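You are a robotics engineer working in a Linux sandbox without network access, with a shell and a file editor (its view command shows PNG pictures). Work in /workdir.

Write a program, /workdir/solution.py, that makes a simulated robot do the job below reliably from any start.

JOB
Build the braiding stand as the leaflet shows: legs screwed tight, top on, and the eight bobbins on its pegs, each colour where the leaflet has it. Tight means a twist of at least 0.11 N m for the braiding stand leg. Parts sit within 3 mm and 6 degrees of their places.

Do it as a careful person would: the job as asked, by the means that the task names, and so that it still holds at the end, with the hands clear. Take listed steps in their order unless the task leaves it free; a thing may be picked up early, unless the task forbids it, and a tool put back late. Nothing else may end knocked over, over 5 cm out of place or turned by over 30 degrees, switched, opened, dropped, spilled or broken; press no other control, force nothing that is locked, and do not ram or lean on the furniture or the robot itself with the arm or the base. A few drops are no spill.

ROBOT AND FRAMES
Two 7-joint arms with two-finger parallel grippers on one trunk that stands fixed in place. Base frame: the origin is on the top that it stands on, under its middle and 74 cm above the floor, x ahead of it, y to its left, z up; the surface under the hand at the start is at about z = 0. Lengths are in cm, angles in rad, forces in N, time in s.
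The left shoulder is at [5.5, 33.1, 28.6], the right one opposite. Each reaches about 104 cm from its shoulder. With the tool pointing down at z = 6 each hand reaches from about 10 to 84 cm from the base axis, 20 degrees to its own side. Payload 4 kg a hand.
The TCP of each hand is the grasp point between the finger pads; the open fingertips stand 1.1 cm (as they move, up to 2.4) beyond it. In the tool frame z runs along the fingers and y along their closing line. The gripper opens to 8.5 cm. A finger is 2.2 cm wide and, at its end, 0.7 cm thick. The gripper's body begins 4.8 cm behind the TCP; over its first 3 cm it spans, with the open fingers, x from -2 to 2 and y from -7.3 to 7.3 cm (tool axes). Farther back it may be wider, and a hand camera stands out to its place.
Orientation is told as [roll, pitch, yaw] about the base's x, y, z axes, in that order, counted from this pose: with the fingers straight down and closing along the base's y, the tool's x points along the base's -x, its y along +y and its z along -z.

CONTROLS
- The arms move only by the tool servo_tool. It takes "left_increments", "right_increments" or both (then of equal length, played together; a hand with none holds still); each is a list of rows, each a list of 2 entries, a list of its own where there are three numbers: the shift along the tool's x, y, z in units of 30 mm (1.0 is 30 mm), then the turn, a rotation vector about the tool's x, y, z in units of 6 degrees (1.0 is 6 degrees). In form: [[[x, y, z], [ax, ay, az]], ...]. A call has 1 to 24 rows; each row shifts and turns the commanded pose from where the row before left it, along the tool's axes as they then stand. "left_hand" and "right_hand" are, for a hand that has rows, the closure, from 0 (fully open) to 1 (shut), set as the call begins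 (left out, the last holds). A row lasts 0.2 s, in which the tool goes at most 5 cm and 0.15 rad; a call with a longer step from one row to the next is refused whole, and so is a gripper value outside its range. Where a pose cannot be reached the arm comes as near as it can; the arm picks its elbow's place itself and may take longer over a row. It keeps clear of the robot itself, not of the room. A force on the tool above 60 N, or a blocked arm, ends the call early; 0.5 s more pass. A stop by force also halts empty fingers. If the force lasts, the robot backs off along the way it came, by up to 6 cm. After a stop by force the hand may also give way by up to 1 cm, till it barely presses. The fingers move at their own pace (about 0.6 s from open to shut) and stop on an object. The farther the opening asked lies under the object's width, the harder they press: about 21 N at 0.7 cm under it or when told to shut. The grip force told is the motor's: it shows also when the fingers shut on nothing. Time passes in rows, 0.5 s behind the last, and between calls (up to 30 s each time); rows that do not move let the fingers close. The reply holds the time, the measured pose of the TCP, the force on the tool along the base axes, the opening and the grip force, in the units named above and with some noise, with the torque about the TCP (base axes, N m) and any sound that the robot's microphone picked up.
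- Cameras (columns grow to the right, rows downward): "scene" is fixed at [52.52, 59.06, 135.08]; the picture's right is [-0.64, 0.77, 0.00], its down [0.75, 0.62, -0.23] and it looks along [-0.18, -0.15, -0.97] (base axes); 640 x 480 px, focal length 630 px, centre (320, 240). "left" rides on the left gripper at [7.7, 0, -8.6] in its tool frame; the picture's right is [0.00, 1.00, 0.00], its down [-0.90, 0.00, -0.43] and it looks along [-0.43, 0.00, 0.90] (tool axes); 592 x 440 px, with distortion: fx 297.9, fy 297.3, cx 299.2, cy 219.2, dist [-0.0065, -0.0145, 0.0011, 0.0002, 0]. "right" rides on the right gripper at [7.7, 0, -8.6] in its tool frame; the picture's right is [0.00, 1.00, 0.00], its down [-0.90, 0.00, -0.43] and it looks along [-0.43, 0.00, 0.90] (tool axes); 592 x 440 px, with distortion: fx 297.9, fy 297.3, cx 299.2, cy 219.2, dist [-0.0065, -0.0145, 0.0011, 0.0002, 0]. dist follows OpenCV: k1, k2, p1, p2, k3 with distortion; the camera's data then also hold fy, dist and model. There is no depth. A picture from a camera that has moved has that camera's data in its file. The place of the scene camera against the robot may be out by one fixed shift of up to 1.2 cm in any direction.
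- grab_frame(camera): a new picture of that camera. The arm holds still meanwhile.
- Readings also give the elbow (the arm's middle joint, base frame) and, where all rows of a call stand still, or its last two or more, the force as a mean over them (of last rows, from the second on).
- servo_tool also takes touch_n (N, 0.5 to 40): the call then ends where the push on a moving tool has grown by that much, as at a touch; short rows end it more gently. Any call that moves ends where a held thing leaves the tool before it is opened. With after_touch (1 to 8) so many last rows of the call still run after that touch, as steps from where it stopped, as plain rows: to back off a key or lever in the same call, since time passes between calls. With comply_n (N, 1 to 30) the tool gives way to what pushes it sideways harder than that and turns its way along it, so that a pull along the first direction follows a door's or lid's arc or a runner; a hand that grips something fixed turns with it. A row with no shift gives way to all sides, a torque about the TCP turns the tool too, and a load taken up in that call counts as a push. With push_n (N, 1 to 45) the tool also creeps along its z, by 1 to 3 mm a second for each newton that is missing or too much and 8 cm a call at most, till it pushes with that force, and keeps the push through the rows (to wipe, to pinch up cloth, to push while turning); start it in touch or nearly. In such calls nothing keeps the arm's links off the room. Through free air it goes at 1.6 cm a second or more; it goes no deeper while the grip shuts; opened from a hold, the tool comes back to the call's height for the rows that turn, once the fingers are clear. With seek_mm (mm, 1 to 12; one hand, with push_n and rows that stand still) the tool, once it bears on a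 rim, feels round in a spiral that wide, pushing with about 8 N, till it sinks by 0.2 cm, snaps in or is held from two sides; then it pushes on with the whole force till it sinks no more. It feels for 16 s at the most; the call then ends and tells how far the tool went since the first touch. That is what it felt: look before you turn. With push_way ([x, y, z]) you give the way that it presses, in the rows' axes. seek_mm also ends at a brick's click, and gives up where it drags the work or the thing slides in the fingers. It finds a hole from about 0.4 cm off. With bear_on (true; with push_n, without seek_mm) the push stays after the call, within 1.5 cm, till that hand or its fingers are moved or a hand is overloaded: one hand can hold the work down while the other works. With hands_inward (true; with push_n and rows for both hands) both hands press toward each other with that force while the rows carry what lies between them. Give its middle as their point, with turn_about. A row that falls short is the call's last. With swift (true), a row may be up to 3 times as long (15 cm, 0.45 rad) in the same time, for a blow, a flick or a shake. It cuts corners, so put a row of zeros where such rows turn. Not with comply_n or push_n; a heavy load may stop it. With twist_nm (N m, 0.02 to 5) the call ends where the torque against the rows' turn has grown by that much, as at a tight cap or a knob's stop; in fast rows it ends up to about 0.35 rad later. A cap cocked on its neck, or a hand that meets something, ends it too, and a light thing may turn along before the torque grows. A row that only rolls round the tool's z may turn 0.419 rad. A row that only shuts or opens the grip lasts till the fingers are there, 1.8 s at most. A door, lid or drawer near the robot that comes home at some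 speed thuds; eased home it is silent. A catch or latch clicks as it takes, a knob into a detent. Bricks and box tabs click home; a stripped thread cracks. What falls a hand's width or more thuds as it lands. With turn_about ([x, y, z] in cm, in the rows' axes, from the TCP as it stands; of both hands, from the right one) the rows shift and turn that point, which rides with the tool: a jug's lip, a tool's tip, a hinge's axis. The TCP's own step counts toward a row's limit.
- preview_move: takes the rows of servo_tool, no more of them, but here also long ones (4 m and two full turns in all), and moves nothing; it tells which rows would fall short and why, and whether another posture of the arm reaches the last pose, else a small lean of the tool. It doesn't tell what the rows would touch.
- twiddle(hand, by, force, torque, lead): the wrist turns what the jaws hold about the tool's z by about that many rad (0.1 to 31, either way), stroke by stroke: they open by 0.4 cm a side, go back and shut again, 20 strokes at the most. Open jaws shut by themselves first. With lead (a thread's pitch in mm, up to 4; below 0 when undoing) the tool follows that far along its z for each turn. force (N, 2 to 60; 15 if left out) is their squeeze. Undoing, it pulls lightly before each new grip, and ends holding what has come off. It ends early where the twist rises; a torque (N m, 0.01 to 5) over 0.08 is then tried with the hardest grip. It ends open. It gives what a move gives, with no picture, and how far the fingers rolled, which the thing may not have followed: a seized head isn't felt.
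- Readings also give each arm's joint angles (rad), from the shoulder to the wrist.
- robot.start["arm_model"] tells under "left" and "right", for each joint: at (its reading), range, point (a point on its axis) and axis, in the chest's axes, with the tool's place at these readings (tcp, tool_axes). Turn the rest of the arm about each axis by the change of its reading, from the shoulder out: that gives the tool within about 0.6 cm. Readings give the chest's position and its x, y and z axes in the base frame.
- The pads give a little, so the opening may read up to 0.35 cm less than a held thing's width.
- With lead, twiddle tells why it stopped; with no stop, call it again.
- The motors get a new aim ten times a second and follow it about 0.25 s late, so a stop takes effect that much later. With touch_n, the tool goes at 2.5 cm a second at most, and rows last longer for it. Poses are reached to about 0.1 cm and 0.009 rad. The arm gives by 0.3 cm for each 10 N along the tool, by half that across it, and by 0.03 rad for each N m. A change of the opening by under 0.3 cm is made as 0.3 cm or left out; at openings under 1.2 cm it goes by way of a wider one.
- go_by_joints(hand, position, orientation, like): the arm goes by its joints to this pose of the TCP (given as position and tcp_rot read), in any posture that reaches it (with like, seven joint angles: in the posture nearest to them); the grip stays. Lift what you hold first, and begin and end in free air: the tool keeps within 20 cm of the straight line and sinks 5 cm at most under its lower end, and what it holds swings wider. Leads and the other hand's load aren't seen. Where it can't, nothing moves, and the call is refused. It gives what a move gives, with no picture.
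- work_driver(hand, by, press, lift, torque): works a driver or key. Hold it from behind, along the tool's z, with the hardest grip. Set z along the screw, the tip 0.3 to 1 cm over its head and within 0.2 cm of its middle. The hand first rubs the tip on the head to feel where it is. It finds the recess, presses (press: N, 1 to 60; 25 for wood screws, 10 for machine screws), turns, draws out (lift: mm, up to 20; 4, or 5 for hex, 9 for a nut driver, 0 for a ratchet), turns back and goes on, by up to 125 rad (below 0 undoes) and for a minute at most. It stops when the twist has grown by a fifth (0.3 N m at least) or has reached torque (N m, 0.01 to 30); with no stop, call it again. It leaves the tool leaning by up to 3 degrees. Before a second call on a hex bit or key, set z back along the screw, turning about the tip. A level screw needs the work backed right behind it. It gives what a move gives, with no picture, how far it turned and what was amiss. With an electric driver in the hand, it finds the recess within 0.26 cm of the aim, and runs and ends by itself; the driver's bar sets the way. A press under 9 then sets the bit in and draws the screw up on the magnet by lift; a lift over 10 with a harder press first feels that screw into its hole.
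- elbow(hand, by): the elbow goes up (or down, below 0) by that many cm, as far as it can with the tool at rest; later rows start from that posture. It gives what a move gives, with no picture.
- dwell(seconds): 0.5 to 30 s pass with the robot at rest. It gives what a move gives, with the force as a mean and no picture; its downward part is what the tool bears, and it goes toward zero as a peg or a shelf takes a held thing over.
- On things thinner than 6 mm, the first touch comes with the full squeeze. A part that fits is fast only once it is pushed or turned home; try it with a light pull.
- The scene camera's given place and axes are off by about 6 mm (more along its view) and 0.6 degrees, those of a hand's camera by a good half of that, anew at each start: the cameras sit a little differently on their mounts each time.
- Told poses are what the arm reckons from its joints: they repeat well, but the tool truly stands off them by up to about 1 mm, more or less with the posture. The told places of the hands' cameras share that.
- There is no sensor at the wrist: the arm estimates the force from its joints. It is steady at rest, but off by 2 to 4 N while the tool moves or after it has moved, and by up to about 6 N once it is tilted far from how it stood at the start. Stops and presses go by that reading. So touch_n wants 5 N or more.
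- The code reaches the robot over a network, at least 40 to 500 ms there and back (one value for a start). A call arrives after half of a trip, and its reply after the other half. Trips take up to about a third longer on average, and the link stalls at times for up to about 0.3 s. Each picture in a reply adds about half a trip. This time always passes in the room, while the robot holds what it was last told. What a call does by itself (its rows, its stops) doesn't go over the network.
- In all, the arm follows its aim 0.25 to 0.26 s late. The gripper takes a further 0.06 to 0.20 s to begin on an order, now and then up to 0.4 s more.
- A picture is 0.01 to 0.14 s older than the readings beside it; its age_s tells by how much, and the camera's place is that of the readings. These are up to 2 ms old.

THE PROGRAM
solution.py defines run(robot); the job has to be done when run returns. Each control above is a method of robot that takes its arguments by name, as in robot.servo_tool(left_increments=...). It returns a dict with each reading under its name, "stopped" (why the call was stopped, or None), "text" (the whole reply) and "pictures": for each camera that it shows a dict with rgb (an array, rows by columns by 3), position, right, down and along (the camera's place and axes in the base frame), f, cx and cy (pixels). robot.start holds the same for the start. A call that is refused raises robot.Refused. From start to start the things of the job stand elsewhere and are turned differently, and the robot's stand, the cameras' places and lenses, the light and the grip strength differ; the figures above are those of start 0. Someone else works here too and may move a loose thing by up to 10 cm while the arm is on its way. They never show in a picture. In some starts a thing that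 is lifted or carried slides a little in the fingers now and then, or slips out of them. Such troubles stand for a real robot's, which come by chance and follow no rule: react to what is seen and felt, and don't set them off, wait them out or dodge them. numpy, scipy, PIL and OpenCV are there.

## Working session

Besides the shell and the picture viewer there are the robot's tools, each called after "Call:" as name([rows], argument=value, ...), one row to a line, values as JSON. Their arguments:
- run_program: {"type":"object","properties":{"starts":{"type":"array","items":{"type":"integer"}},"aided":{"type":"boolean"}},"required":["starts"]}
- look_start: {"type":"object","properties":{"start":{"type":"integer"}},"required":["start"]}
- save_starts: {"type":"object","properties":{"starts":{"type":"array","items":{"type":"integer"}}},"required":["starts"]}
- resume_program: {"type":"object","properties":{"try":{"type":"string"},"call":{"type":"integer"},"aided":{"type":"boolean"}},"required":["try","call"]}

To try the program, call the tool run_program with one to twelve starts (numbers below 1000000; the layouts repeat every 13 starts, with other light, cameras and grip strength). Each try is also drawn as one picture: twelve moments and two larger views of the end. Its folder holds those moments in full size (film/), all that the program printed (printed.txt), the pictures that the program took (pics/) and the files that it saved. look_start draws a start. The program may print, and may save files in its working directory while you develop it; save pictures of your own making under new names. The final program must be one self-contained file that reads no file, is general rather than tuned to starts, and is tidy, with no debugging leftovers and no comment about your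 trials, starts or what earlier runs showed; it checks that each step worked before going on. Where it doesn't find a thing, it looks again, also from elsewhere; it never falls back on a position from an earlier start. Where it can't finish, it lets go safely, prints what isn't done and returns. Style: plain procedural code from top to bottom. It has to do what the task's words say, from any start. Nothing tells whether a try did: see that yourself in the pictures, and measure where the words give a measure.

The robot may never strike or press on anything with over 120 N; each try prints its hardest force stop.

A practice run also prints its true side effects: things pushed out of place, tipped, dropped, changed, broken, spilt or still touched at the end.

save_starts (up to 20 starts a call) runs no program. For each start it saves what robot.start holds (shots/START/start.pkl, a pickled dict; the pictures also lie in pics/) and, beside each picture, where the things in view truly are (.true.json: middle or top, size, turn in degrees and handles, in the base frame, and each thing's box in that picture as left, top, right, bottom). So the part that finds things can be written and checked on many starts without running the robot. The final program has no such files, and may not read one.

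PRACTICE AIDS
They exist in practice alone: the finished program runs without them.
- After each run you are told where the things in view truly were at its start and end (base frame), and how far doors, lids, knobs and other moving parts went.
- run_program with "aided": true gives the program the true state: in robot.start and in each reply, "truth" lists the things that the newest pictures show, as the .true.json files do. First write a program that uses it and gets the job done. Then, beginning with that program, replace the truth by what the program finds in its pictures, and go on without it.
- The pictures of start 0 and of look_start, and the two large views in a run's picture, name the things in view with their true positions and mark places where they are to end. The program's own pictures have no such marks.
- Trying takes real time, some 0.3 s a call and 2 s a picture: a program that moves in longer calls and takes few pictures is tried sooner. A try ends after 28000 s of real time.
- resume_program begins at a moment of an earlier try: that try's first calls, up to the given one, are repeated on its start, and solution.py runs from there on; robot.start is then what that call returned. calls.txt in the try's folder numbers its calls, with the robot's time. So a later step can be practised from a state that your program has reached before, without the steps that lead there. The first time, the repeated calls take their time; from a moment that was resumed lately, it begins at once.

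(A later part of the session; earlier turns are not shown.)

```bash
cd /workdir; ls; ls src dev runs | head -150; cat src/a_head.py
```

```text
dev
pics
runs
shots
solution.py
src
start0
v
dev:
__pycache__
cv.py
drv1.py
ev.py
ex.py
kin.py
layouts.py
logrobot.py
reach.py
show.py
t_legs.py
t_plan.py
x1.py
x2.py

runs:
002_start7
003_start0
004_start0
005_start0
006_start0
007_start0
008_start0
009_start0
010_start0
011_start1
011_start3
012_start100
012_start101
012_start102
012_start103
012_start106
012_start108
012_start109
012_start110
013_start200
013_start201
013_start202
013_start203
013_start204
013_start205
013_start206
013_start207
013_start208
013_start209
013_start210
013_start211

src:
a_head.py
b_plan.py
c_move.py
"""Build the braiding stand: four legs, eight bobbins, then the top.

The left arm does the work and finds everything with its own camera.
Lengths are in cm, angles in rad, all in the base frame unless said otherwise.
A "stance" is a tool pose with a level closing line: (x, y, z, azimuth, tilt).
The azimuth is the side that the camera is on; a negative tilt lifts that side.
"""
from types import SimpleNamespace

import cv2
import numpy as np
from scipy.sparse import csr_matrix
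from scipy.sparse.csgraph import dijkstra
from scipy.spatial.transform import Rotation

# The kit.
FOOT_R, FOOT_H = 11.8, 2.2
LEG_CIRCLE, PEG_CIRCLE = 5.2, 9.3
PEG_R, PEG_TOP = 0.4, 4.6
LEG_R, LEG_BODY, STUD, TENON, TENON_R = 1.1, 18.0, 1.1, 1.6, 0.5
PITCH, THREAD = 0.125, 0.375
RACK_H, RACK_SHOULDER = 4.4, 19.9
BOBBIN_R, BOBBIN_H, LABEL_R, TRAY_FLOOR = 1.8, 3.4, 1.4, 0.4
TOP_R, TOP_H, TOP_BORE, TOP_HOLE = 7.8, 1.6, 2.0, 0.55

# The arm.
UPPER_ARM, FOREARM, WRIST = 42.1, 31.4, 30.95
FULL_OPENING = 8.5
UP = np.array([0.0, 0.0, 1.0])
DOWN_POSE = np.diag([-1.0, 1.0, -1.0])
STILL = [[0, 0, 0], [0, 0, 0]]


class Trouble(Exception):
    """A step did not work."""
```

```bash
cd /workdir; cat src/b_plan.py
```

```text
# ---------------------------------------------------------------- geometry

def wrap(angle, period=2 * np.pi):
    return (angle + period / 2) % period - period / 2


def heading(angle):
    angle = np.asarray(angle, float)
    return np.stack([np.cos(angle), np.sin(angle), 0 * angle], -1)


def turn(vector):
    return Rotation.from_rotvec(vector).as_matrix()


def turn_between(a, b):
    """The rotation vector that takes axes a to axes b, in a's frame."""
    return Rotation.from_matrix(a.T @ b).as_rotvec()


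def axes_of(stance):
    stance = np.asarray(stance, float)
    side, tilt = heading(stance[..., 3]), stance[..., 4, None]
    x = side * np.cos(tilt) - UP * np.sin(tilt)
    z = -side * np.sin(tilt) - UP * np.cos(tilt)
    return np.stack([x, np.cross(z, x), z], -1)


def stance_at(point, azimuth, tilt, offset=(0, 0, 0)):
    """The stance that puts the tool-frame point `offset` at `point`."""
    stance = np.array([*point, azimuth, tilt], float)
    stance[:3] -= axes_of(stance) @ offset
    return stance


def raised(stance, by):
    return stance + [0, 0, by, 0, 0]


def ring(pose, radius, count):
    """Places spread round a disc's pose (x, y, yaw), half a step off its yaw."""
    angles = pose[2] + (np.arange(count) + 0.5) * 2 * np.pi / count
    return pose[:2] + radius * heading(angles)[:, :2]


# ---------------------------------------------------------------- planning

def joints_for(job, stances, flipped):
    """Joint angles of the left arm, elbow up and wrist plain or flipped, and the slack to their limits."""
    stances = np.atleast_2d(stances)
    axes = axes_of(stances)
    wrist = stances[:, :3] - WRIST * axes[:, :, 2] - job.shoulder
    bearing = np.arctan2(wrist[:, 1], wrist[:, 0])
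    span = np.linalg.norm(wrist, axis=1)
    bend = np.arccos(np.clip((span ** 2 - UPPER_ARM ** 2 - FOREARM ** 2) / (2 * UPPER_ARM * FOREARM), -1, 1))
    lean = np.arccos(wrist[:, 2] / span) - np.arctan2(FOREARM * np.sin(bend), UPPER_ARM + FOREARM * np.cos(bend))
    forearm = Rotation.from_euler("ZY", np.stack([bearing, lean + bend], 1)).as_matrix()
    hand = forearm.transpose(0, 2, 1) @ axes
    sign = -1 if flipped else 1
    twist = np.arctan2(sign * hand[:, 1, 2], sign * hand[:, 0, 2])
    flex = np.arccos(np.clip(hand[:, 2, 2], -1, 1))
    roll = np.arctan2(-sign * hand[:, 2, 1], sign * hand[:, 2, 0])
    slack = np.min([2.49 - bend, bend - 0.3, 1.97 - flex, flex - 0.2, 2.9 - abs(twist), 2.9 - abs(roll),
                    2.4 - abs(bearing), (np.hypot(wrist[:, 0], wrist[:, 1]) - 11) / 20], axis=0)
    return np.stack([-bearing, lean, 0 * lean, bend, twist, sign * flex, roll], 1), slack


def unwound(job, stance, flipped):
    """The same stance, with the whole turns of its azimuth as the wrist has to make them."""
    joints = joints_for(job, stance, flipped)[0][0]
    near = -joints[0] - joints[4] - joints[6]
    return np.array([*stance[:3], near + wrap(stance[3] - near), stance[4]])


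def fingertip(opening):
    return np.interp(opening, [3.5, 5, 6.5, 8.5], [2.4, 2.25, 1.9, 1.1])


def hand_balls(opening):
    """The hand as balls (x, y, z, radius) in the tool frame."""
    half, tip = opening / 2, fingertip(opening)
    elbow = np.array([np.interp(opening, [0, 3.5, 8.5], [5.1, 5.8, 6.1]), np.interp(opening, [0, 3.5, 8.5], [-6.4, -7, -8.5])])
    balls = [(5, 0, -11.3, 1), (5.9, 0, -15, 2.3), (0, 0, -31, 5.5)] + [(0, 0, z, 3.9) for z in np.arange(-12.5, -28, -3)]
    for s in (-1, 1):
        for x in (-0.7, 0.7):
            balls += [(x, s * (half + 0.35), tip - z, 0.4) for z in (0.4, 1.4)]
            balls += [(x, s * (half + 0.9), tip - z, 0.45) for z in (1.0, 1.8, 2.6, 3.4)]
        balls += [(0, s * (half + 0.75), tip - z, 0.6) for z in (1.2, 2.4)]
        for y, z in np.linspace([half + 1.7, tip - 4.7], elbow, 5):
            balls.append((0, s * y, z, 1.2 if z > -4 else 0.95))
        for y, z in np.linspace([half + 1.0, tip - 4.5], [1.3, -7.6], 4):
            balls += [(x, s * y, z, 0.8) for x in (-1.2, 1.2)]
        balls += [(0, s * 3.8, -8.2, 1.6), (0, s, -6.6, 1.9), (0, s * 2, -8.6, 2), (s * 2.2, 0, -11.2, 1.8),
                  (-4.3, s * 0.8, -9, 1.5), (-4.3, s * 0.8, -11, 1.5), (8, s * 0.7, -9.6, 1.9), (5.9, s * 2.4, -15, 2.3)]
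    return np.array(balls)


def obstacles(job):
    """Everything known to stand on the table, as posts (x, y, radius, bottom, top)."""
    x, y, z = job.shoulder
    posts = [(x, y, 5.7, 0, 75), (x, y, 7.3, z - 7, z + 9), (-2, 0, 7.5, 0, 100)]
    if job.foot is not None:
        posts.append((*job.foot[:2], FOOT_R, 0, FOOT_H))
        for k, peg in enumerate(ring(job.foot, PEG_CIRCLE, 8)):
            posts.append((*peg, BOBBIN_R, 0, FOOT_H + BOBBIN_H) if k in job.pegged else (*peg, PEG_R, 0, PEG_TOP))
        posts += [(*ring(job.foot, LEG_CIRCLE, 4)[k], LEG_R, 0, FOOT_H + LEG_BODY + TENON) for k in job.screwed]
        if job.topped:
            posts.append((*job.foot[:2], TOP_R, FOOT_H + LEG_BODY, FOOT_H + LEG_BODY + TOP_H))
    if job.top is not None:
        posts.append((*job.top[:2], TOP_R, 0, TOP_H))
    posts += [(*hole, 3.7, 0, RACK_H) for hole in job.rack]
    posts += [(*leg, LEG_R, 0, RACK_SHOULDER + TENON) for leg in job.legs]
    posts += [(*bobbin.at[:2], BOBBIN_R, 0, bobbin.at[2]) for bobbin in job.bobbins]
    return np.array(posts)


def clearance(stances, balls, posts):
    """The narrowest gap between the balls and the posts, the table or the leaflet behind the arm."""
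    stances = np.atleast_2d(stances)
    at = (stances[:, None, :3] + balls[:, :3] @ axes_of(stances).transpose(0, 2, 1)).astype(np.float32)
    gap = np.minimum(at[..., 2], 0.94 * at[..., 0] + 0.33 * np.minimum(at[..., 2], 34))
    for x, y, radius, bottom, top in posts.astype(np.float32):
        out = np.hypot(at[..., 0] - x, at[..., 1] - y) - radius
        over = np.maximum(at[..., 2] - top, bottom - at[..., 2])
        gap = np.minimum(gap, np.minimum(np.maximum(out, over), 0) + np.hypot(out.clip(0), over.clip(0)))
    return (gap - balls[:, 3]).min(1)


def distance(a, b):
    return np.linalg.norm((a - b) * [1, 1, 1, 12, 20], axis=-1)


def find_route(job, start, goal, balls):
    """The shortest chain of stances from start to goal that keeps clear and in reach."""
    posts = obstacles(job)
    ends = np.array([start, goal])
    end_gap, end_slack = clearance(ends, balls, posts), joints_for(job, ends, job.flipped)[1]

    def good(stances):
        away = distance(stances[:, None], ends)
        gap = np.minimum(1.4, (end_gap - 0.2 + 0.1 * (away - 3).clip(0)).min(1))
        slack = np.minimum(0, (end_slack - 0.02 + 0.004 * away).min(1))
        return (clearance(stances, balls, posts) >= gap) & (joints_for(job, stances, job.flipped)[1] >= slack)

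    def open_way(a, b):
        stances = np.linspace(a, b, int(distance(a, b) / 1.2) + 3)
        return abs(np.diff(joints_for(job, stances, job.flipped)[0], axis=0)).max() < 0.6 and good(stances).all()

    if open_way(start, goal):
        return [start, goal]
    random = np.random.default_rng(len(posts))
    back = axes_of(ends)[:, :, 2]
    near = [end + [*(way * [-b, -b, 0] + UP * u), 0, 0] for end, way in zip(ends, back)
            for b in (0, 3, 6, 10) for u in (0, 3, 7, 12, 18) if b or u]
    for count, spread in ((300, 1.0), (700, 1.3), (1100, 1.8)):
        share = random.random((12 * count, 1)) * 1.2 - 0.1
        mixed = start + share.clip(0, 1) * (goal - start)
        mixed[::2, :3] += WRIST * (axes_of(mixed)[:, :, 2] - back[0] - share * (back[1] - back[0]))[::2]
        mixed += random.normal(size=mixed.shape) * [7, 7, 0, 0.3, 0.1] * spread * random.random(share.shape) ** 0.5
        mixed[:, 2] += 16 * spread * random.random(len(mixed)) ** 3
        nodes = np.vstack([near, mixed[joints_for(job, mixed, job.flipped)[1] > 0][:4 * count]])
        nodes = np.vstack([ends, nodes[good(nodes)][:count]])
        length = distance(nodes[:, None], nodes)
        cost = length * (1 + length / 12) * (1 + (nodes[:, None, 2] + nodes[:, 2]) / 40) * (length < 16)
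        tried = set()
        for _ in range(count):
            before = dijkstra(csr_matrix(cost), indices=1, return_predecessors=True)[1]
            if before[0] < 0:
                break
            chain = [0]
            while chain[-1] != 1:
                chain.append(before[chain[-1]])
            steps = set(zip(chain, chain[1:]))
            blocked = [(a, b) for a, b in steps - tried if not open_way(nodes[a], nodes[b])]
            tried |= steps
            for a, b in blocked:
                cost[a, b] = cost[b, a] = 0
            if not blocked:
                route = [0]
                while route[-1] < len(chain) - 1:
                    route.append(next(k for k in range(len(chain) - 1, route[-1], -1)
                                      if k == route[-1] + 1 or open_way(nodes[chain[route[-1]]], nodes[chain[k]])))
                return [nodes[chain[k]] for k in route]
    raise Trouble("there is no clear way for the hand")


def rate_stances(job, point, tilts, offset, opening, lift, posts, flipped):
    """Stances that put `offset` on `point`, from all sides, each with the room it has there and `lift` higher."""
    stances = np.array([stance_at(point, azimuth, tilt, offset) for tilt in tilts for azimuth in np.radians(np.arange(0, 360, 4))])
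    slack = np.min([joints_for(job, raised(stances, by), flipped)[1] for by in (0, lift)], axis=0)
    stances, slack = stances[slack > 0], slack[slack > 0]
    if not len(stances):
        return stances, slack
    room = np.min([clearance(raised(stances, by), hand_balls(opening), posts) for by in (0, lift / 2, lift)], axis=0)
    return stances, np.minimum(room, 0.3 + 5 * slack)


def gate(job, flipped):
    """A stance high in front of the arm, where the wrist is nearly straight and can be flipped."""
    return stance_at(job.shoulder + [29, 3, 25], 0.1, -1.38 if flipped else -0.52, (0, 0, -WRIST))
```

```bash
cd /workdir; cat src/c_move.py
```

```text
# ---------------------------------------------------------------- moving

def tool_pose(job, hand="left"):
    reading = job.reading
    axes = Rotation.from_euler("xyz", reading[hand + "_tcp_rot"]).as_matrix() @ DOWN_POSE
    return np.array(reading[hand + "_position"], float), axes


def stance_now(job):
    place, axes = tool_pose(job)
    azimuth = np.arctan2(axes[0, 1], -axes[1, 1])
    tilt = np.arctan2(-axes[:, 2] @ heading(azimuth), -axes[2, 2])
    return unwound(job, np.array([*place, azimuth, tilt]), job.flipped)


def pose_of(stance):
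    return np.array(stance[:3], float), axes_of(stance)


def rows_through(poses):
    return [[(a.T @ (q - p) / 3).tolist(), (turn_between(a, b) / np.radians(6)).tolist()]
            for (p, a), (q, b) in zip(poses, poses[1:])]


def send(job, rows, hand="left", **options):
    """Play the rows; tell whether they ran to their end."""
    for first in range(0, len(rows), 24):
        job.reading = job.robot.servo_tool(**{hand + "_increments": rows[first:first + 24]}, **options)
        if job.reading["stopped"] or "out of reach" in job.reading["text"]:
            return False
    return True


def glide(job, place, axes, step=2.5, rest=0, hand="left", **options):
    """Go straight to a pose."""
    start, start_axes = tool_pose(job, hand)
    vector = turn_between(start_axes, axes)
    count = int(max(np.linalg.norm(place - start) / step, np.linalg.norm(vector) / 0.13)) + 1
    poses = [(start + t * (place - start), start_axes @ turn(t * vector)) for t in np.linspace(0, 1, count + 1)]
    return send(job, rows_through(poses) + [STILL] * rest, hand, **options)


def settle(job, place, axes, points=((0, 0, 0),), within=0.06):
    """Nudge the tool until these tool-frame points are where the pose puts them."""
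    for _ in range(3):
        now, now_axes = tool_pose(job)
        if np.linalg.norm(now - place + np.array(points) @ (now_axes - axes).T, axis=1).max() < within:
            return
        glide(job, place, axes, step=1.0, rest=1)


def set_opening(job, opening):
    send(job, [STILL], left_hand=float(np.clip(1 - opening / FULL_OPENING, 0, 1)))


def hand_and_load(job):
    return np.vstack([hand_balls(job.reading["left_opening"]), *job.load])


def follow(job, route):
    """Move along a route, the slower the less room there is."""
    balls, posts = hand_and_load(job), obstacles(job)
    poses = [tool_pose(job)]
    for a, b in zip(route, route[1:]):
        stances = np.linspace(a, b, int(distance(a, b) / 0.8) + 2)
        step = np.clip(1.2 * clearance(stances, balls, posts), 1.0, 3.0 if job.load else 4.2)
        change = abs(stances[1] - stances[0])
        rows = np.maximum(np.linalg.norm(change[:3]) / step, np.hypot(*change[3:]) / (0.11 if job.load else 0.135))
        clock = np.cumsum(rows) - rows[0]
        shares = np.interp(np.linspace(0, clock[-1], int(clock[-1]) + 2), clock, np.linspace(0, 1, len(clock)))
        poses += [pose_of(a + share * (b - a)) for share in [*shares[1:], 1]]
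    return send(job, rows_through(poses))


def go_by_joints(job, stance, flipped):
    angles = Rotation.from_matrix(axes_of(stance) @ DOWN_POSE).as_euler("xyz")
    job.reading = job.robot.go_by_joints(hand="left", position=stance[:3].tolist(), orientation=angles.tolist(),
                                         like=joints_for(job, stance, flipped)[0][0].tolist())
    job.flipped = flipped


def travel(job, goal, flipped=False):
    """Bring the hand to a stance by a clear way, flipping the wrist where needed."""
    def leg_to(target):
        if not follow(job, find_route(job, stance_now(job), unwound(job, target, job.flipped), hand_and_load(job))):
            raise Trouble("the arm stopped on its way: " + str(job.reading["stopped"] or "out of reach"))

    twist = joints_for(job, goal, flipped)[0][0, 4]
    if flipped != job.flipped or (flipped and twist * job.reading["left_joint angles"][4] < 0):
        leg_to(gate(job, job.flipped))
        go_by_joints(job, gate(job, flipped), flipped)
    leg_to(goal)
```

```bash
cd /workdir; cat dev/drv1.py; cat dev/t_plan.py
```

```text
import sys; sys.path.insert(0,'/workdir/dev')
from layouts import load_src
from logrobot import *
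globals().update({k:v for k,v in load_src().__dict__.items() if not k.startswith('__')})
import t_plan as tp, copy
m=tp.m
def say(job,*a):
    r=job.reading; print('[%d t%.0f w%.0f]'%(job.robot.n,r['t'],time.time()-job.robot.t0),*a,r['left_position'],'o',r['left_opening'],'F',r['left_contact_force'],'Tz',r['left_torque'][2],extra(r) or '',flush=True)
def look(job,tag,cam='left'):
    job.robot.tag=tag; r=job.robot.grab_frame(camera=cam); job.robot.tag=''
    return r['truth']
def named(tr,n): return [t for t in tr if t['name'].endswith(n)]
def upd(job,tr):
    for t in named(tr,'foot'):
        new=np.array([*t['centre'][:2],wrap(np.radians(t['yaw']),np.pi/2)])
        if job.foot is not None and np.linalg.norm(new[:2]-job.foot[:2])>0.25: print('   foot moved',job.foot.round(2),new.round(2))
        job.foot=new
    for t in named(tr,'top'):
        if job.top is not None and np.linalg.norm(t['centre'][:2]-job.top[:2])>0.25: print('   top moved',job.top.round(2),t['centre'])
        if t['centre'][2]<1: job.top=np.array([*t['centre'][:2],wrap(np.radians(t['yaw']),np.pi/2)])
def near(tr,n,p):
    c=named(tr,n)
    return min(c,key=lambda t:np.linalg.norm(np.array(t['centre'][:2])-p[:2])) if c else None
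def outward(job,p): return np.arctan2(p[1]-job.shoulder[1],p[0]-job.shoulder[0])
def checkpoint(job,name):
    d={k:v for k,v in vars(job).items() if k!='robot'}; d['reading']={k:v for k,v in job.reading.items() if k!='pictures'}
    pickle.dump(d,open('job_%d.pkl'%job.robot.n,'wb')); say(job,'== checkpoint',name)
def survey(job):
    p,a=tool_pose(job,'right'); glide(job,np.array([p[0],p[1],max(p[2],36)]),a,step=4,hand='right'); glide(job,np.array([35,-30,42.]),a,step=4,hand='right')
    seen={}
    for k,(b,r,z,t) in enumerate([(65,27,32,0),(10,25,32,0),(-40,30,34,0),(-72,24,36,0)]):
        b=np.radians(b); travel(job,np.array([*(job.shoulder[:2]+r*heading(b)[:2]),z,b,t])); tr=look(job,'survey%d'%k); upd(job,tr)
        for t in tr: seen[t['name'],tuple(t['centre'])]=t
        pass
    tr=list(seen.values()); job.legs=[np.array(t['centre'][:2]) for t in named(tr,'leg')]; job.rack=list(job.legs)
    t=named(tr,'tray')[0]; cols=[('yellow',-9.9,-3.3),('red',-3.3,-3.3),('red',3.3,-3.3),('blue',9.9,-3.3),('green',-9.9,3.3),('blue',-3.3,3.3),('yellow',3.3,3.3),('green',9.9,3.3)]
    job.bobbins=[SimpleNamespace(colour=c,at=np.array([*(np.array(t['centre'][:2])+tp.rot(t['yaw']-90)@[a,b]),3.8])) for c,a,b in cols]
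    print(len(job.legs),'legs')
def calibrate(job):
    out=outward(job,job.foot)
    for k,(az,tilt,back) in enumerate([(-1.2,0.0,14),(0,0.35,15),(1.2,0.0,14)]):
        s=stance_at([*job.foot[:2],2.2],out+az,tilt,(-3,0,back))
        if joints_for(job,s,False)[1][0]<0: print('calib out of reach',k); continue
        travel(job,s); upd(job,look(job,'calib%d'%k)); say(job,'calib',k)
def pull(job):
    _,d,a=tp.shift(m,job); print('shift',d,a)
    if not d: return
    way=heading(job.foot[2]+a); peg=job.foot[:2]+PEG_CIRCLE*way[:2]
    s=np.array([*peg,5.3,job.foot[2]+a,0]); set_opening(job,3)
    travel(job,raised(s,4)); look(job,'pull_above'); glide(job,*pose_of(s)); set_opening(job,0); say(job,'peg held')
    glide(job,s[:3]+d*way,axes_of(s),step=0.6,rest=1); say(job,'pulled'); set_opening(job,3)
    glide(job,s[:3]+d*way+6*UP,axes_of(s)); upd(job,look(job,'pull_after'))
def leg_balls(tilt): return np.array([[z*np.sin(tilt),0,z*np.cos(tilt),1.2] for z in np.arange(-2,17.5,1.5)])
def sweep(job,p,tilt=0):
    az=outward(job,p)+np.arange(-2.4,2.41,0.1); S=np.array([[*p,a,tilt] for a in az])
    ok=(clearance(S,hand_balls(3.4),obstacles(job))>0.7)&(joints_for(job,S,False)[1]>0)
    lo=hi=24
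    while lo>0 and ok[lo-1]: lo-=1
    while hi<48 and ok[hi+1]: hi+=1
    return az[lo],az[hi]
def plan_leg(job):
    best=[]
    for leg in job.legs:
        j=copy.copy(job); j.legs=[l for l in job.legs if l is not leg]
        S,room=rate_stances(j,[*leg,18.5],np.radians([0,5,10,15,20]),(0,0,0),4.4,7,obstacles(j),False)
        if not len(S): continue
        Q=joints_for(job,S,False)[0]; sc=np.minimum(room,1.0)-0.2*abs(Q[:,6])-1.5*S[:,4]+0.03*leg[0]; i=np.argmax(sc); best.append((sc[i],leg,S[i],room[i]))
    return max(best,key=lambda b:b[0])[1:]
def do_leg(job):
    leg,s,room=plan_leg(job); tilt=s[4]; print('leg',leg,s.round(2),room)
    set_opening(job,4.4); p,a=tool_pose(job); glide(job,np.array([*p[:2],30]),a,step=4); go_by_joints(job,raised(s,11.5),False); glide(job,*pose_of(raised(s,7.5))); say(job,'above',job.reading['left_elbow']); job.legs=[l for l in job.legs if l is not leg]
    tr=look(job,'leg_above'); upd(job,tr); t=near(tr,'leg',leg)
    if np.linalg.norm(t['centre'][:2]-leg)>0.3:
        print('   LEG MOVED',leg,t); job.legs=[np.array(t['centre'][:2]) for t in named(tr,'leg') if t['foot_top_z'][0]<1]; job.rack=list(job.legs); return
    s[:2]=t['centre'][:2]; glide(job,*pose_of(s),step=1.5); settle(job,*pose_of(s)); set_opening(job,0); say(job,'gripped')
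    glide(job,*pose_of(raised(s,7)),step=1.5); job.load=[leg_balls(tilt)]; tr=look(job,'leg_lifted'); print('   ',near(tr,'leg',leg))
    k=[k for k in (1,0,2,3) if k not in job.screwed][0]; hole=ring(job.foot,LEG_CIRCLE,4)[k]
    out=outward(job,hole); end=[job.load[0][-1,:3]]
    h=np.array([*hole,21.1,out+0.5,tilt]); travel(job,raised(h,2.5)); glide(job,*pose_of(h),rest=1)
    tr=look(job,'leg_hover'); upd(job,tr); hole=ring(job.foot,LEG_CIRCLE,4)[k]; t=near(tr,'leg',hole); say(job,'hover',t['centre'],t['tilt'],t['foot_top_z'],hole.round(2))
    if job.reading['left_opening']<1.5 or t['tilt']>1: raise Trouble('leg lost/slid')
    h[:2]=hole; settle(job,*pose_of(h),points=end)
    glide(job,*pose_of(raised(h,-2.5)),step=0.4,touch_n=6); say(job,'touch'); job.load=[]
    if job.reading['left_position'][2]>19.6: look(job,'leg_miss'); raise Trouble('missed')
    now=stance_now(job); total=1.0; p,a=tool_pose(job)
    glide(job,p-0.03*UP,turn(-total*UP)@a); set_opening(job,3.4); tr=look(job,'leg_started'); upd(job,tr); print('   ',near(tr,'leg',hole))
    glide(job,*pose_of([*hole,19.1,out,0]))
    for _ in range(3):
        job.reading=job.robot.twiddle(hand='left',by=22,torque=0.15,force=25,lead=1.25); say(job,'twiddle',job.reading['left_elbow'],np.round(job.reading['left_joint angles'],1))
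        if job.reading['stopped']: break
    p,a=tool_pose(job); glide(job,p+7*UP,a); job.screwed.add(k); tr=look(job,'leg_after'); upd(job,tr); print('   ',near(tr,'leg',hole),job.foot)
def do_bobbin(job):
    k=[k for k in tp.plan if k not in job.pegged][0]; side=np.sign(job.reading['left_joint angles'][4]) if job.flipped else 0
    _,b,pk,pl,r1,r2,sd=tp.choose(m,job,k,tp.plan[k],side); print('peg',k,'tilt',np.degrees(pk[4]).round(),'room',r1.round(2),r2.round(2))
    set_opening(job,4.8); travel(job,raised(pk,5),True); tr=look(job,'bob_above'); t=near(tr,'bobbin',b.at); say(job,'above')
    if np.linalg.norm(t['centre'][:2]-b.at[:2])>0.5:
        print('   BOBBIN MOVED',b.at,[(t['centre'],t['tilt']) for t in named(tr,'bobbin')+named(tr,'tray')])
        free=[t for t in named(tr,'bobbin') if t['centre'][2]<3 and all(np.linalg.norm(t['centre'][:2]-x.at[:2])>0.5 for x in job.bobbins)]
        if len(free)!=1: raise Trouble('several moved')
        b.at=np.array([*free[0]['centre'][:2],free[0]['foot_top_z'][1]]); return
    pk[:2]+=t['centre'][:2]-b.at[:2]; job.bobbins=[x for x in job.bobbins if x is not b]
    glide(job,*pose_of(raised(pk,2.5))); glide(job,*pose_of(pk),step=1.2); settle(job,*pose_of(pk),within=0.1); set_opening(job,0); say(job,'gripped')
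    glide(job,*pose_of(raised(pk,5)),step=1.5); tr=look(job,'bob_lifted'); t=near(tr,'bobbin',b.at); print('   ',t['centre'],t['tilt'],t['foot_top_z'],b.at.round(1))
    ax=axes_of(pk); job.load=[np.array([[*(np.array(tp.off)+ax.T@[0,0,z]),1.9] for z in(-0.9,0.1)])]
    pre=raised(pl,4); pre[:3]-=3.4*heading(pl[3]); travel(job,pre,True); look(job,'bob_pre'); glide(job,*pose_of(raised(pl,4)),step=1.2,rest=1); old=ring(job.foot,PEG_CIRCLE,8)[k]; tr=look(job,'bob_hover'); upd(job,tr); peg=ring(job.foot,PEG_CIRCLE,8)[k]; pl[:2]+=peg-old
    t=near(tr,'bobbin',peg); say(job,'hover',t['centre'],t['tilt'],peg.round(2))
    if job.reading['left_opening']<3 or t['tilt']>8: raise Trouble('bobbin lost')
    glide(job,*pose_of(raised(pl,2.8))); settle(job,*pose_of(raised(pl,2.8))); pass
    glide(job,*pose_of(raised(pl,-0.2)),step=0.5,touch_n=9); say(job,'down',round(job.reading['left_position'][2]-pl[2],2))
    job.load=[]; set_opening(job,4.2); glide(job,*pose_of(raised(pl,4.5)),step=1.2); job.pegged.add(k)
    tr=look(job,'bob_after'); upd(job,tr); t=near(tr,'bobbin',peg); print('   ',t['centre'],t['tilt'],t['foot_top_z'],peg.round(2))
def do_top(job):
    set_opening(job,7.2); travel(job,np.array([*(job.foot[:2]+3*heading(outward(job,job.foot))[:2]),30,outward(job,job.foot),0])); upd(job,look(job,'legs_view')); travel(job,np.array([*job.top[:2],14,outward(job,job.top),0])); upd(job,look(job,'top_view'))
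    top=job.top; job.top=None; best=[]
    for q in range(4):
        for sd in(-1,1):
            a=top[2]+q*np.pi/2; s=np.array([*(top[:2]+4.73*heading(a)[:2]),2.2,a+sd*np.pi/2,0])
            for w in range(4):
                b=job.foot[2]+w*np.pi/2; e=np.array([*(job.foot[:2]+4.73*heading(b)[:2]),22.4,b+sd*np.pi/2,0])
                Q,sl=joints_for(job,[s,e],False); best.append((min(sl.min(),0.3)*5+min(clearance([s,e],hand_balls(7.2),obstacles(job)[:3]).min(),0)-0.1*abs(Q[:,6]).sum()-0.1*abs(Q[0,6]-Q[1,6]),q,w,sd,s,e))
    _,q,w,sd,s,e=max(best,key=lambda b:b[0]); print('top',q,w,sd,s.round(2),e.round(2)); job.top=top
    travel(job,raised(s,5)); look(job,'top_above'); job.top=None; settle(job,*pose_of(raised(s,5))); glide(job,*pose_of(s),step=1); look(job,'top_around'); set_opening(job,0); say(job,'gripped')
    glide(job,*pose_of(raised(s,4)),step=1.2); tr=look(job,'top_lifted'); print('   ',named(tr,'top'))
    c=axes_of(s).T@(np.array([*top[:2],0.8])-s[:3]); job.load=[np.array([[*(c+r*heading(a)),1.6] for r in(3,6.6) for a in np.arange(0,6.28,0.4)])]
    travel(job,raised(e,3.5)); tr=look(job,'top_hover'); upd(job,tr); say(job,'hover',named(tr,'top'),job.foot)
    glide(job,*pose_of(raised(e,2.1))); settle(job,*pose_of(raised(e,2.1))); look(job,'top_hover2')
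    glide(job,*pose_of(raised(e,-0.3)),step=0.4,touch_n=8); say(job,'down',round(job.reading['left_position'][2]-e[2],2)); look(job,'top_down')
    job.load=[]; set_opening(job,7.2); glide(job,*pose_of(raised(e,8))); job.topped=True; tr=look(job,'top_after'); print('   ',named(tr,'top'),job.foot)
def run(robot,resume=None):
    sys.stdout=open('out.txt','w')
    if resume:
        job=SimpleNamespace(**pickle.load(open('/workdir/runs/%s/job_%d.pkl'%resume,'rb'))); job.robot=LogRobot(robot,resume[1])
    else:
        job=SimpleNamespace(robot=LogRobot(robot),reading=robot.start,shoulder=np.array([6,33,28.6]),flipped=False,load=[],foot=None,top=None,legs=[],rack=[],bobbins=[],pegged=set(),screwed=set(),topped=False)
    try:
        if not resume: survey(job); calibrate(job); pull(job); checkpoint(job,'ready')
        for _ in range(7):
            if len(job.screwed)<4: do_leg(job); checkpoint(job,'leg')
        for _ in range(12):
            if len(job.pegged)<8: do_bobbin(job); checkpoint(job,'bobbin')
        do_top(job)
    except Trouble as e:
        say(job,'TROUBLE',e); look(job,'trouble'); job.robot.dwell(seconds=2); print([(t['name'],t['centre'],t['tilt']) for t in look(job,'trouble','scene') if t['tilt']>1])
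    finally: sys.stdout.flush()
import sys,time; sys.path.insert(0,'/workdir/dev')
from layouts import *
m=load_src()
plan={4:'yellow',3:'yellow',2:'blue',1:'blue',0:'red',7:'red',6:'green',5:'green'}
off=(0,0,1.6); TILTS=np.radians([-64,-58,-52,-46,-40,-34,-28])
def pair(m,job,k,b,side):
    peg=m.ring(job.foot,m.PEG_CIRCLE,8)[k]
    S,room=m.rate_stances(job,[*peg,2.2+2.1],TILTS,off,4.2,4,m.obstacles(job),True); QS,sl=m.joints_for(job,S,True)
    rest=job.bobbins; job.bobbins=[x for x in rest if x is not b]
    P,pr=m.rate_stances(job,b.at-[0,0,1.3],np.unique(S[:,4]),off,4.8,4,m.obstacles(job),True); job.bobbins=rest
    QP,sp=m.joints_for(job,P,True)
    f=lambda r:np.interp(r,[-5,0.2,0.5,0.9],[-50,-1,0,0.5])
    sc=(1.5*f(room)+np.minimum(sl,0.3)-0.3*abs(S[:,4]+0.75)+0.3*(np.sign(QS[:,4])==side))[:,None]+f(pr)+np.minimum(sp,0.3)-0.05*np.abs(QS[:,None]-QP).sum(2)
    sc-=100*((S[:,4,None]!=P[:,4])|(QS[:,4,None]*QP[:,4]<0))
    i,j=np.unravel_index(np.argmax(sc),sc.shape)
    return (sc[i,j],b,m.unwound(job,P[j],True),m.unwound(job,S[i],True),room[i],pr[j],np.sign(QS[i,4]))
def choose(m,job,k,c,side):
    bs=[b for b in job.bobbins if b.colour==c]; other=[j for j in plan if plan[j]==c and j!=k and j not in job.pegged]
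    opts=[pair(m,job,k,b,side) for b in bs]
    if other and len(bs)==2: return opts[int(np.argmax([opts[i][0]+pair(m,job,other[0],bs[1-i],0)[0] for i in(0,1)]))]
    return max(opts,key=lambda o:o[0])
def room(m,job,foot):
    j=NS(**vars(job)); j.foot=foot; j.legs=[]; j.screwed={0,1,2,3}
    return min(m.rate_stances(j,[*m.ring(foot,m.PEG_CIRCLE,8)[k],4.3],TILTS[1:5],off,4.2,4,m.obstacles(j),True)[1].max() for k in(3,4))
def shift(m,job):
    o=[(min(room(m,job,job.foot+d*m.heading(job.foot[2]+a)),0.6)-0.03*d,d,a) for d,a in [(0,0)]+[(d,a) for d in(2,3.5) for a in(np.pi/8,-np.pi/8)]]
    return max(o)
if __name__=='__main__':
  for s in range(13):
    job=layout(s); _,d,a=shift(m,job); job.foot=job.foot+d*m.heading(job.foot[2]+a)
    job.legs=[]; job.screwed={0,1,2,3}; job.flipped=True; out=[]; t0=time.time(); cur=m.gate(job,True); side=0
    def R(a,b,balls):
        try: n=m.find_route(job,a,b,balls); return '%d/z%.0f'%(len(n),max(x[2] for x in n))
        except m.Trouble: return 'NONE'
    for k,c in plan.items():
        _,b,pk,pl,r1,r2,sd=choose(m,job,k,c,side); n=''
        if side and sd!=side: n='G'+R(cur,m.gate(job,True),m.hand_balls(4.2))+' '; cur=m.gate(job,True)
        side=sd; n+=R(cur,m.raised(pk,5),m.hand_balls(4.8))
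        job.bobbins=[x for x in job.bobbins if x is not b]
        ax=m.axes_of(pk); balls=np.vstack([m.hand_balls(3.6),[[*(np.array(off)+ax.T@[0,0,z]),1.9] for z in(-0.9,0.1)]])
        c=R(m.raised(pk,5),m.raised(pl,4),balls); cur=m.raised(pl,4)
        out.append('%d:%.0f %.2f %.1f %s%s'%(k,np.degrees(pl[4]),r1,r2,c,' !!' if 'NONE' in n else '')); job.pegged.add(k)
    print(s,d,round(a,1),'|'.join(out),R(cur,m.gate(job,True),m.hand_balls(4.2)),'%.0fs'%(time.time()-t0))
```

```bash
cd /workdir; cat dev/logrobot.py dev/show.py dev/layouts.py dev/cv.py dev/ev.py
```

```text
import pickle, numpy as np, cv2, time, sys
class LogRobot:
    max_calls=700; max_wall=1700
    def __init__(s,robot,first=0):
        s.first=first
        s.r=robot; s.start=robot.start; s.Refused=robot.Refused; s.n=first; s.f=open('log.pk','wb'); s.last=robot.start; s.truth=robot.start.get('truth'); s.t0=time.time(); s.tag=''
        s.dump('start',{},robot.start)
    def dump(s,name,kw,r):
        d=dict(r)
        if d.get('pictures'):
            d['pictures']={k:dict(v,rgb=cv2.imencode('.png',v['rgb'])[1]) for k,v in d['pictures'].items()}
        fr=sys._getframe(2); who=[]
        while fr and len(who)<6: who.append(fr.f_code.co_name); fr=fr.f_back
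        pickle.dump(dict(n=s.n,name=name,kw=kw,reply=d,who=who,tag=s.tag,wall=time.time()-s.t0),s.f); s.f.flush()
    def __getattr__(s,name):
        fn=getattr(s.r,name)
        def call(**kw):
            if s.n>s.first+s.max_calls or time.time()-s.t0>s.max_wall: print('WATCHDOG'); raise SystemExit('watchdog')
            r=fn(**kw); s.n+=1
            if 'truth' in r and r.get('pictures'): s.truth=r['truth']
            if 't' in r: s.last=r
            s.dump(name,kw,r); return r
        return call
def extra(r): return [l for l in r['text'].split('\n') if l and not l.startswith(('left_','right_','chest','t:','left joints','right joints'))]
def read(path):
    out=[]; last=None
    with open(path if path.endswith('.pk') else path+'/log.pk','rb') as f:
        while True:
            try: e=pickle.load(f)
            except Exception: break
            if 't' in e['reply']: last=e['reply']
            e['reading']=last; out.append(e)
    return out
def pic(e,cam='left'):
    p=e['reply']['pictures'][cam]; return dict(p,rgb=cv2.imdecode(p['rgb'],1))
import sys; sys.path.insert(0,'/workdir/dev')
from logrobot import *; from cv import *
import re
L=read('/workdir/runs/'+sys.argv[1]); pat=sys.argv[2]; cols=int(sys.argv[3]) if len(sys.argv)>3 else 3; sc=float(sys.argv[4]) if len(sys.argv)>4 else 1
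ims=[]
for e in L:
    if e['name']=='grab_frame' and (re.search(pat,e['tag'] or ' '.join(e['who'])) or re.fullmatch(pat,str(e['n']))):
        im=pic(e,e['kw']['camera'])['rgb'].copy(); im=cv2.resize(im,None,fx=sc,fy=sc,interpolation=cv2.INTER_AREA); cv2.putText(im,'%d %s'%(e['n'],e['tag'] or e['who'][1]),(4,16),0,0.55,(255,255,0),1); ims.append(im)
tile(ims[:24],cols,'/workdir/v/a.png'); print(len(ims))
import json, pickle, numpy as np
from types import SimpleNamespace as NS
def load_src():
    import glob, types, sys
    m=types.ModuleType('sol'); code=''.join(open(f).read() for f in sorted(glob.glob('/workdir/src/*.py')))
    open('/tmp/sol_cat.py','w').write(code)
    exec(compile(code,'/tmp/sol_cat.py','exec'),m.__dict__); return m
def rot(a): a=np.radians(a); return np.array([[np.cos(a),-np.sin(a)],[np.sin(a),np.cos(a)]])
def layout(s):
    th={}
    for c in ['scene','left','right']:
        for t in json.load(open(f'/workdir/shots/{s%13}/pics/000_{c}.true.json'))['things']: th[(t['name'],tuple(t['centre']))]=t
    g=lambda n:[t for t in th.values() if t['name']==n]
    f=g('braiding stand foot')[0]; tp=g('braiding stand top')[0]; tr=g('bobbin tray')[0]
    legs=[np.array(t['centre'][:2]) for t in g('braiding stand leg')]
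    if len(legs)<4:
        r=g('stand leg rack')[0]; legs=[np.array(r['centre'][:2])+rot(r['yaw'])@[a,b] for a in(-3.2,3.2) for b in(-3.2,3.2)]
    cols=[('yellow',-9.9,-3.3),('red',-3.3,-3.3),('red',3.3,-3.3),('blue',9.9,-3.3),('green',-9.9,3.3),('blue',-3.3,3.3),('yellow',3.3,3.3),('green',9.9,3.3)]
    bob=[NS(colour=c,at=np.array([*(np.array(tr['centre'][:2])+rot(tr['yaw']-90)@[a,b]),3.8])) for c,a,b in cols]
    return NS(shoulder=np.array([6,33,28.6]),foot=np.array([*f['centre'][:2],np.radians(f['yaw']-90)]),top=np.array([*tp['centre'][:2],np.radians(tp['yaw']-90)]),
              legs=legs,rack=list(legs),bobbins=bob,pegged=set(),screwed=set(),topped=False)
import numpy as np, cv2, pickle, json
from PIL import Image
def project(c,P):
    P=np.asarray(P,float); d=P-np.asarray(c['position'])
    z=d@np.asarray(c['along']); x=d@np.asarray(c['right'])/z; y=d@np.asarray(c['down'])/z
    k1,k2,p1,p2,k3=c.get('dist',np.zeros(5)); r2=x*x+y*y; g=1+k1*r2+k2*r2**2+k3*r2**3
    xd=x*g+2*p1*x*y+p2*(r2+2*x*x); yd=y*g+p1*(r2+2*y*y)+2*p2*x*y
    return np.stack([c['f']*xd+c['cx'],c.get('fy',c['f'])*yd+c['cy']],-1)
def ortho(c,cen,z,half,res):
    g=np.arange(-half,half,res); X,Y=np.meshgrid(cen[0]+g,cen[1]+g,indexing='ij')
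    uv=project(c,np.stack([X,Y,np.full_like(X,z)],-1)).astype(np.float32)
    return cv2.remap(c['rgb'],uv[...,0],uv[...,1],cv2.INTER_CUBIC)
def grid(im,half,res,step=1):
    im=im.copy()
    for v in np.arange(-int(half),half,step):
        k=int(round((v+half)/res)); 
        im[k,::4]=(0,255,255); im[::4,k]=(0,255,255)
    return im
def tile(ims,cols,path):
    h=max(i.shape[0] for i in ims); w=max(i.shape[1] for i in ims)
    rows=(len(ims)+cols-1)//cols
    out=np.zeros((h*rows,w*cols,3),np.uint8)
    for k,i in enumerate(ims):
        if i.ndim==2: i=np.dstack([i]*3)
        out[(k//cols)*h:(k//cols)*h+i.shape[0],(k%cols)*w:(k%cols)*w+i.shape[1]]=i
    Image.fromarray(out).save(path)
def zoom(im,box,s):
    return cv2.resize(im[box[1]:box[3],box[0]:box[2]],None,fx=s,fy=s,interpolation=cv2.INTER_CUBIC)
import sys; sys.path.insert(0,'/workdir/dev')
from logrobot import *
def ev(run,a,b,names=('leg','bobbin','top')):
    for e in read('/workdir/runs/'+run):
        if not a<=e['n']<=b: continue
        r=e['reply']
        if 't' in r: print(e['n'],e['who'][1:3],len(e['kw'].get('left_increments',[])),r['t'],r['left_position'],'o',r['left_opening'],r['left_gripper_force'],'F',r['left_contact_force'],[x[:90] for x in extra(r)])
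        elif 'truth' in r:
            p=np.array(e['reading']['left_position']); c=[t for t in r['truth'] if t['name'].endswith(names)]
            c.sort(key=lambda t:np.linalg.norm(np.array(t['centre'][:2])-p[:2])); print(e['n'],'PIC',e['tag'],[(t['centre'],t['tilt'],t['yaw'],t['foot_top_z']) for t in c[:1]])
if __name__=='__main__':
    for s in sys.argv[1:]:
        run,a,b=s.split(':'); print('---',run); ev(run,int(a),int(b))
```

```bash
cd /workdir; python dev/show.py 013_start200 'survey|calib|pull' 3 0.9
```

```text
9
```

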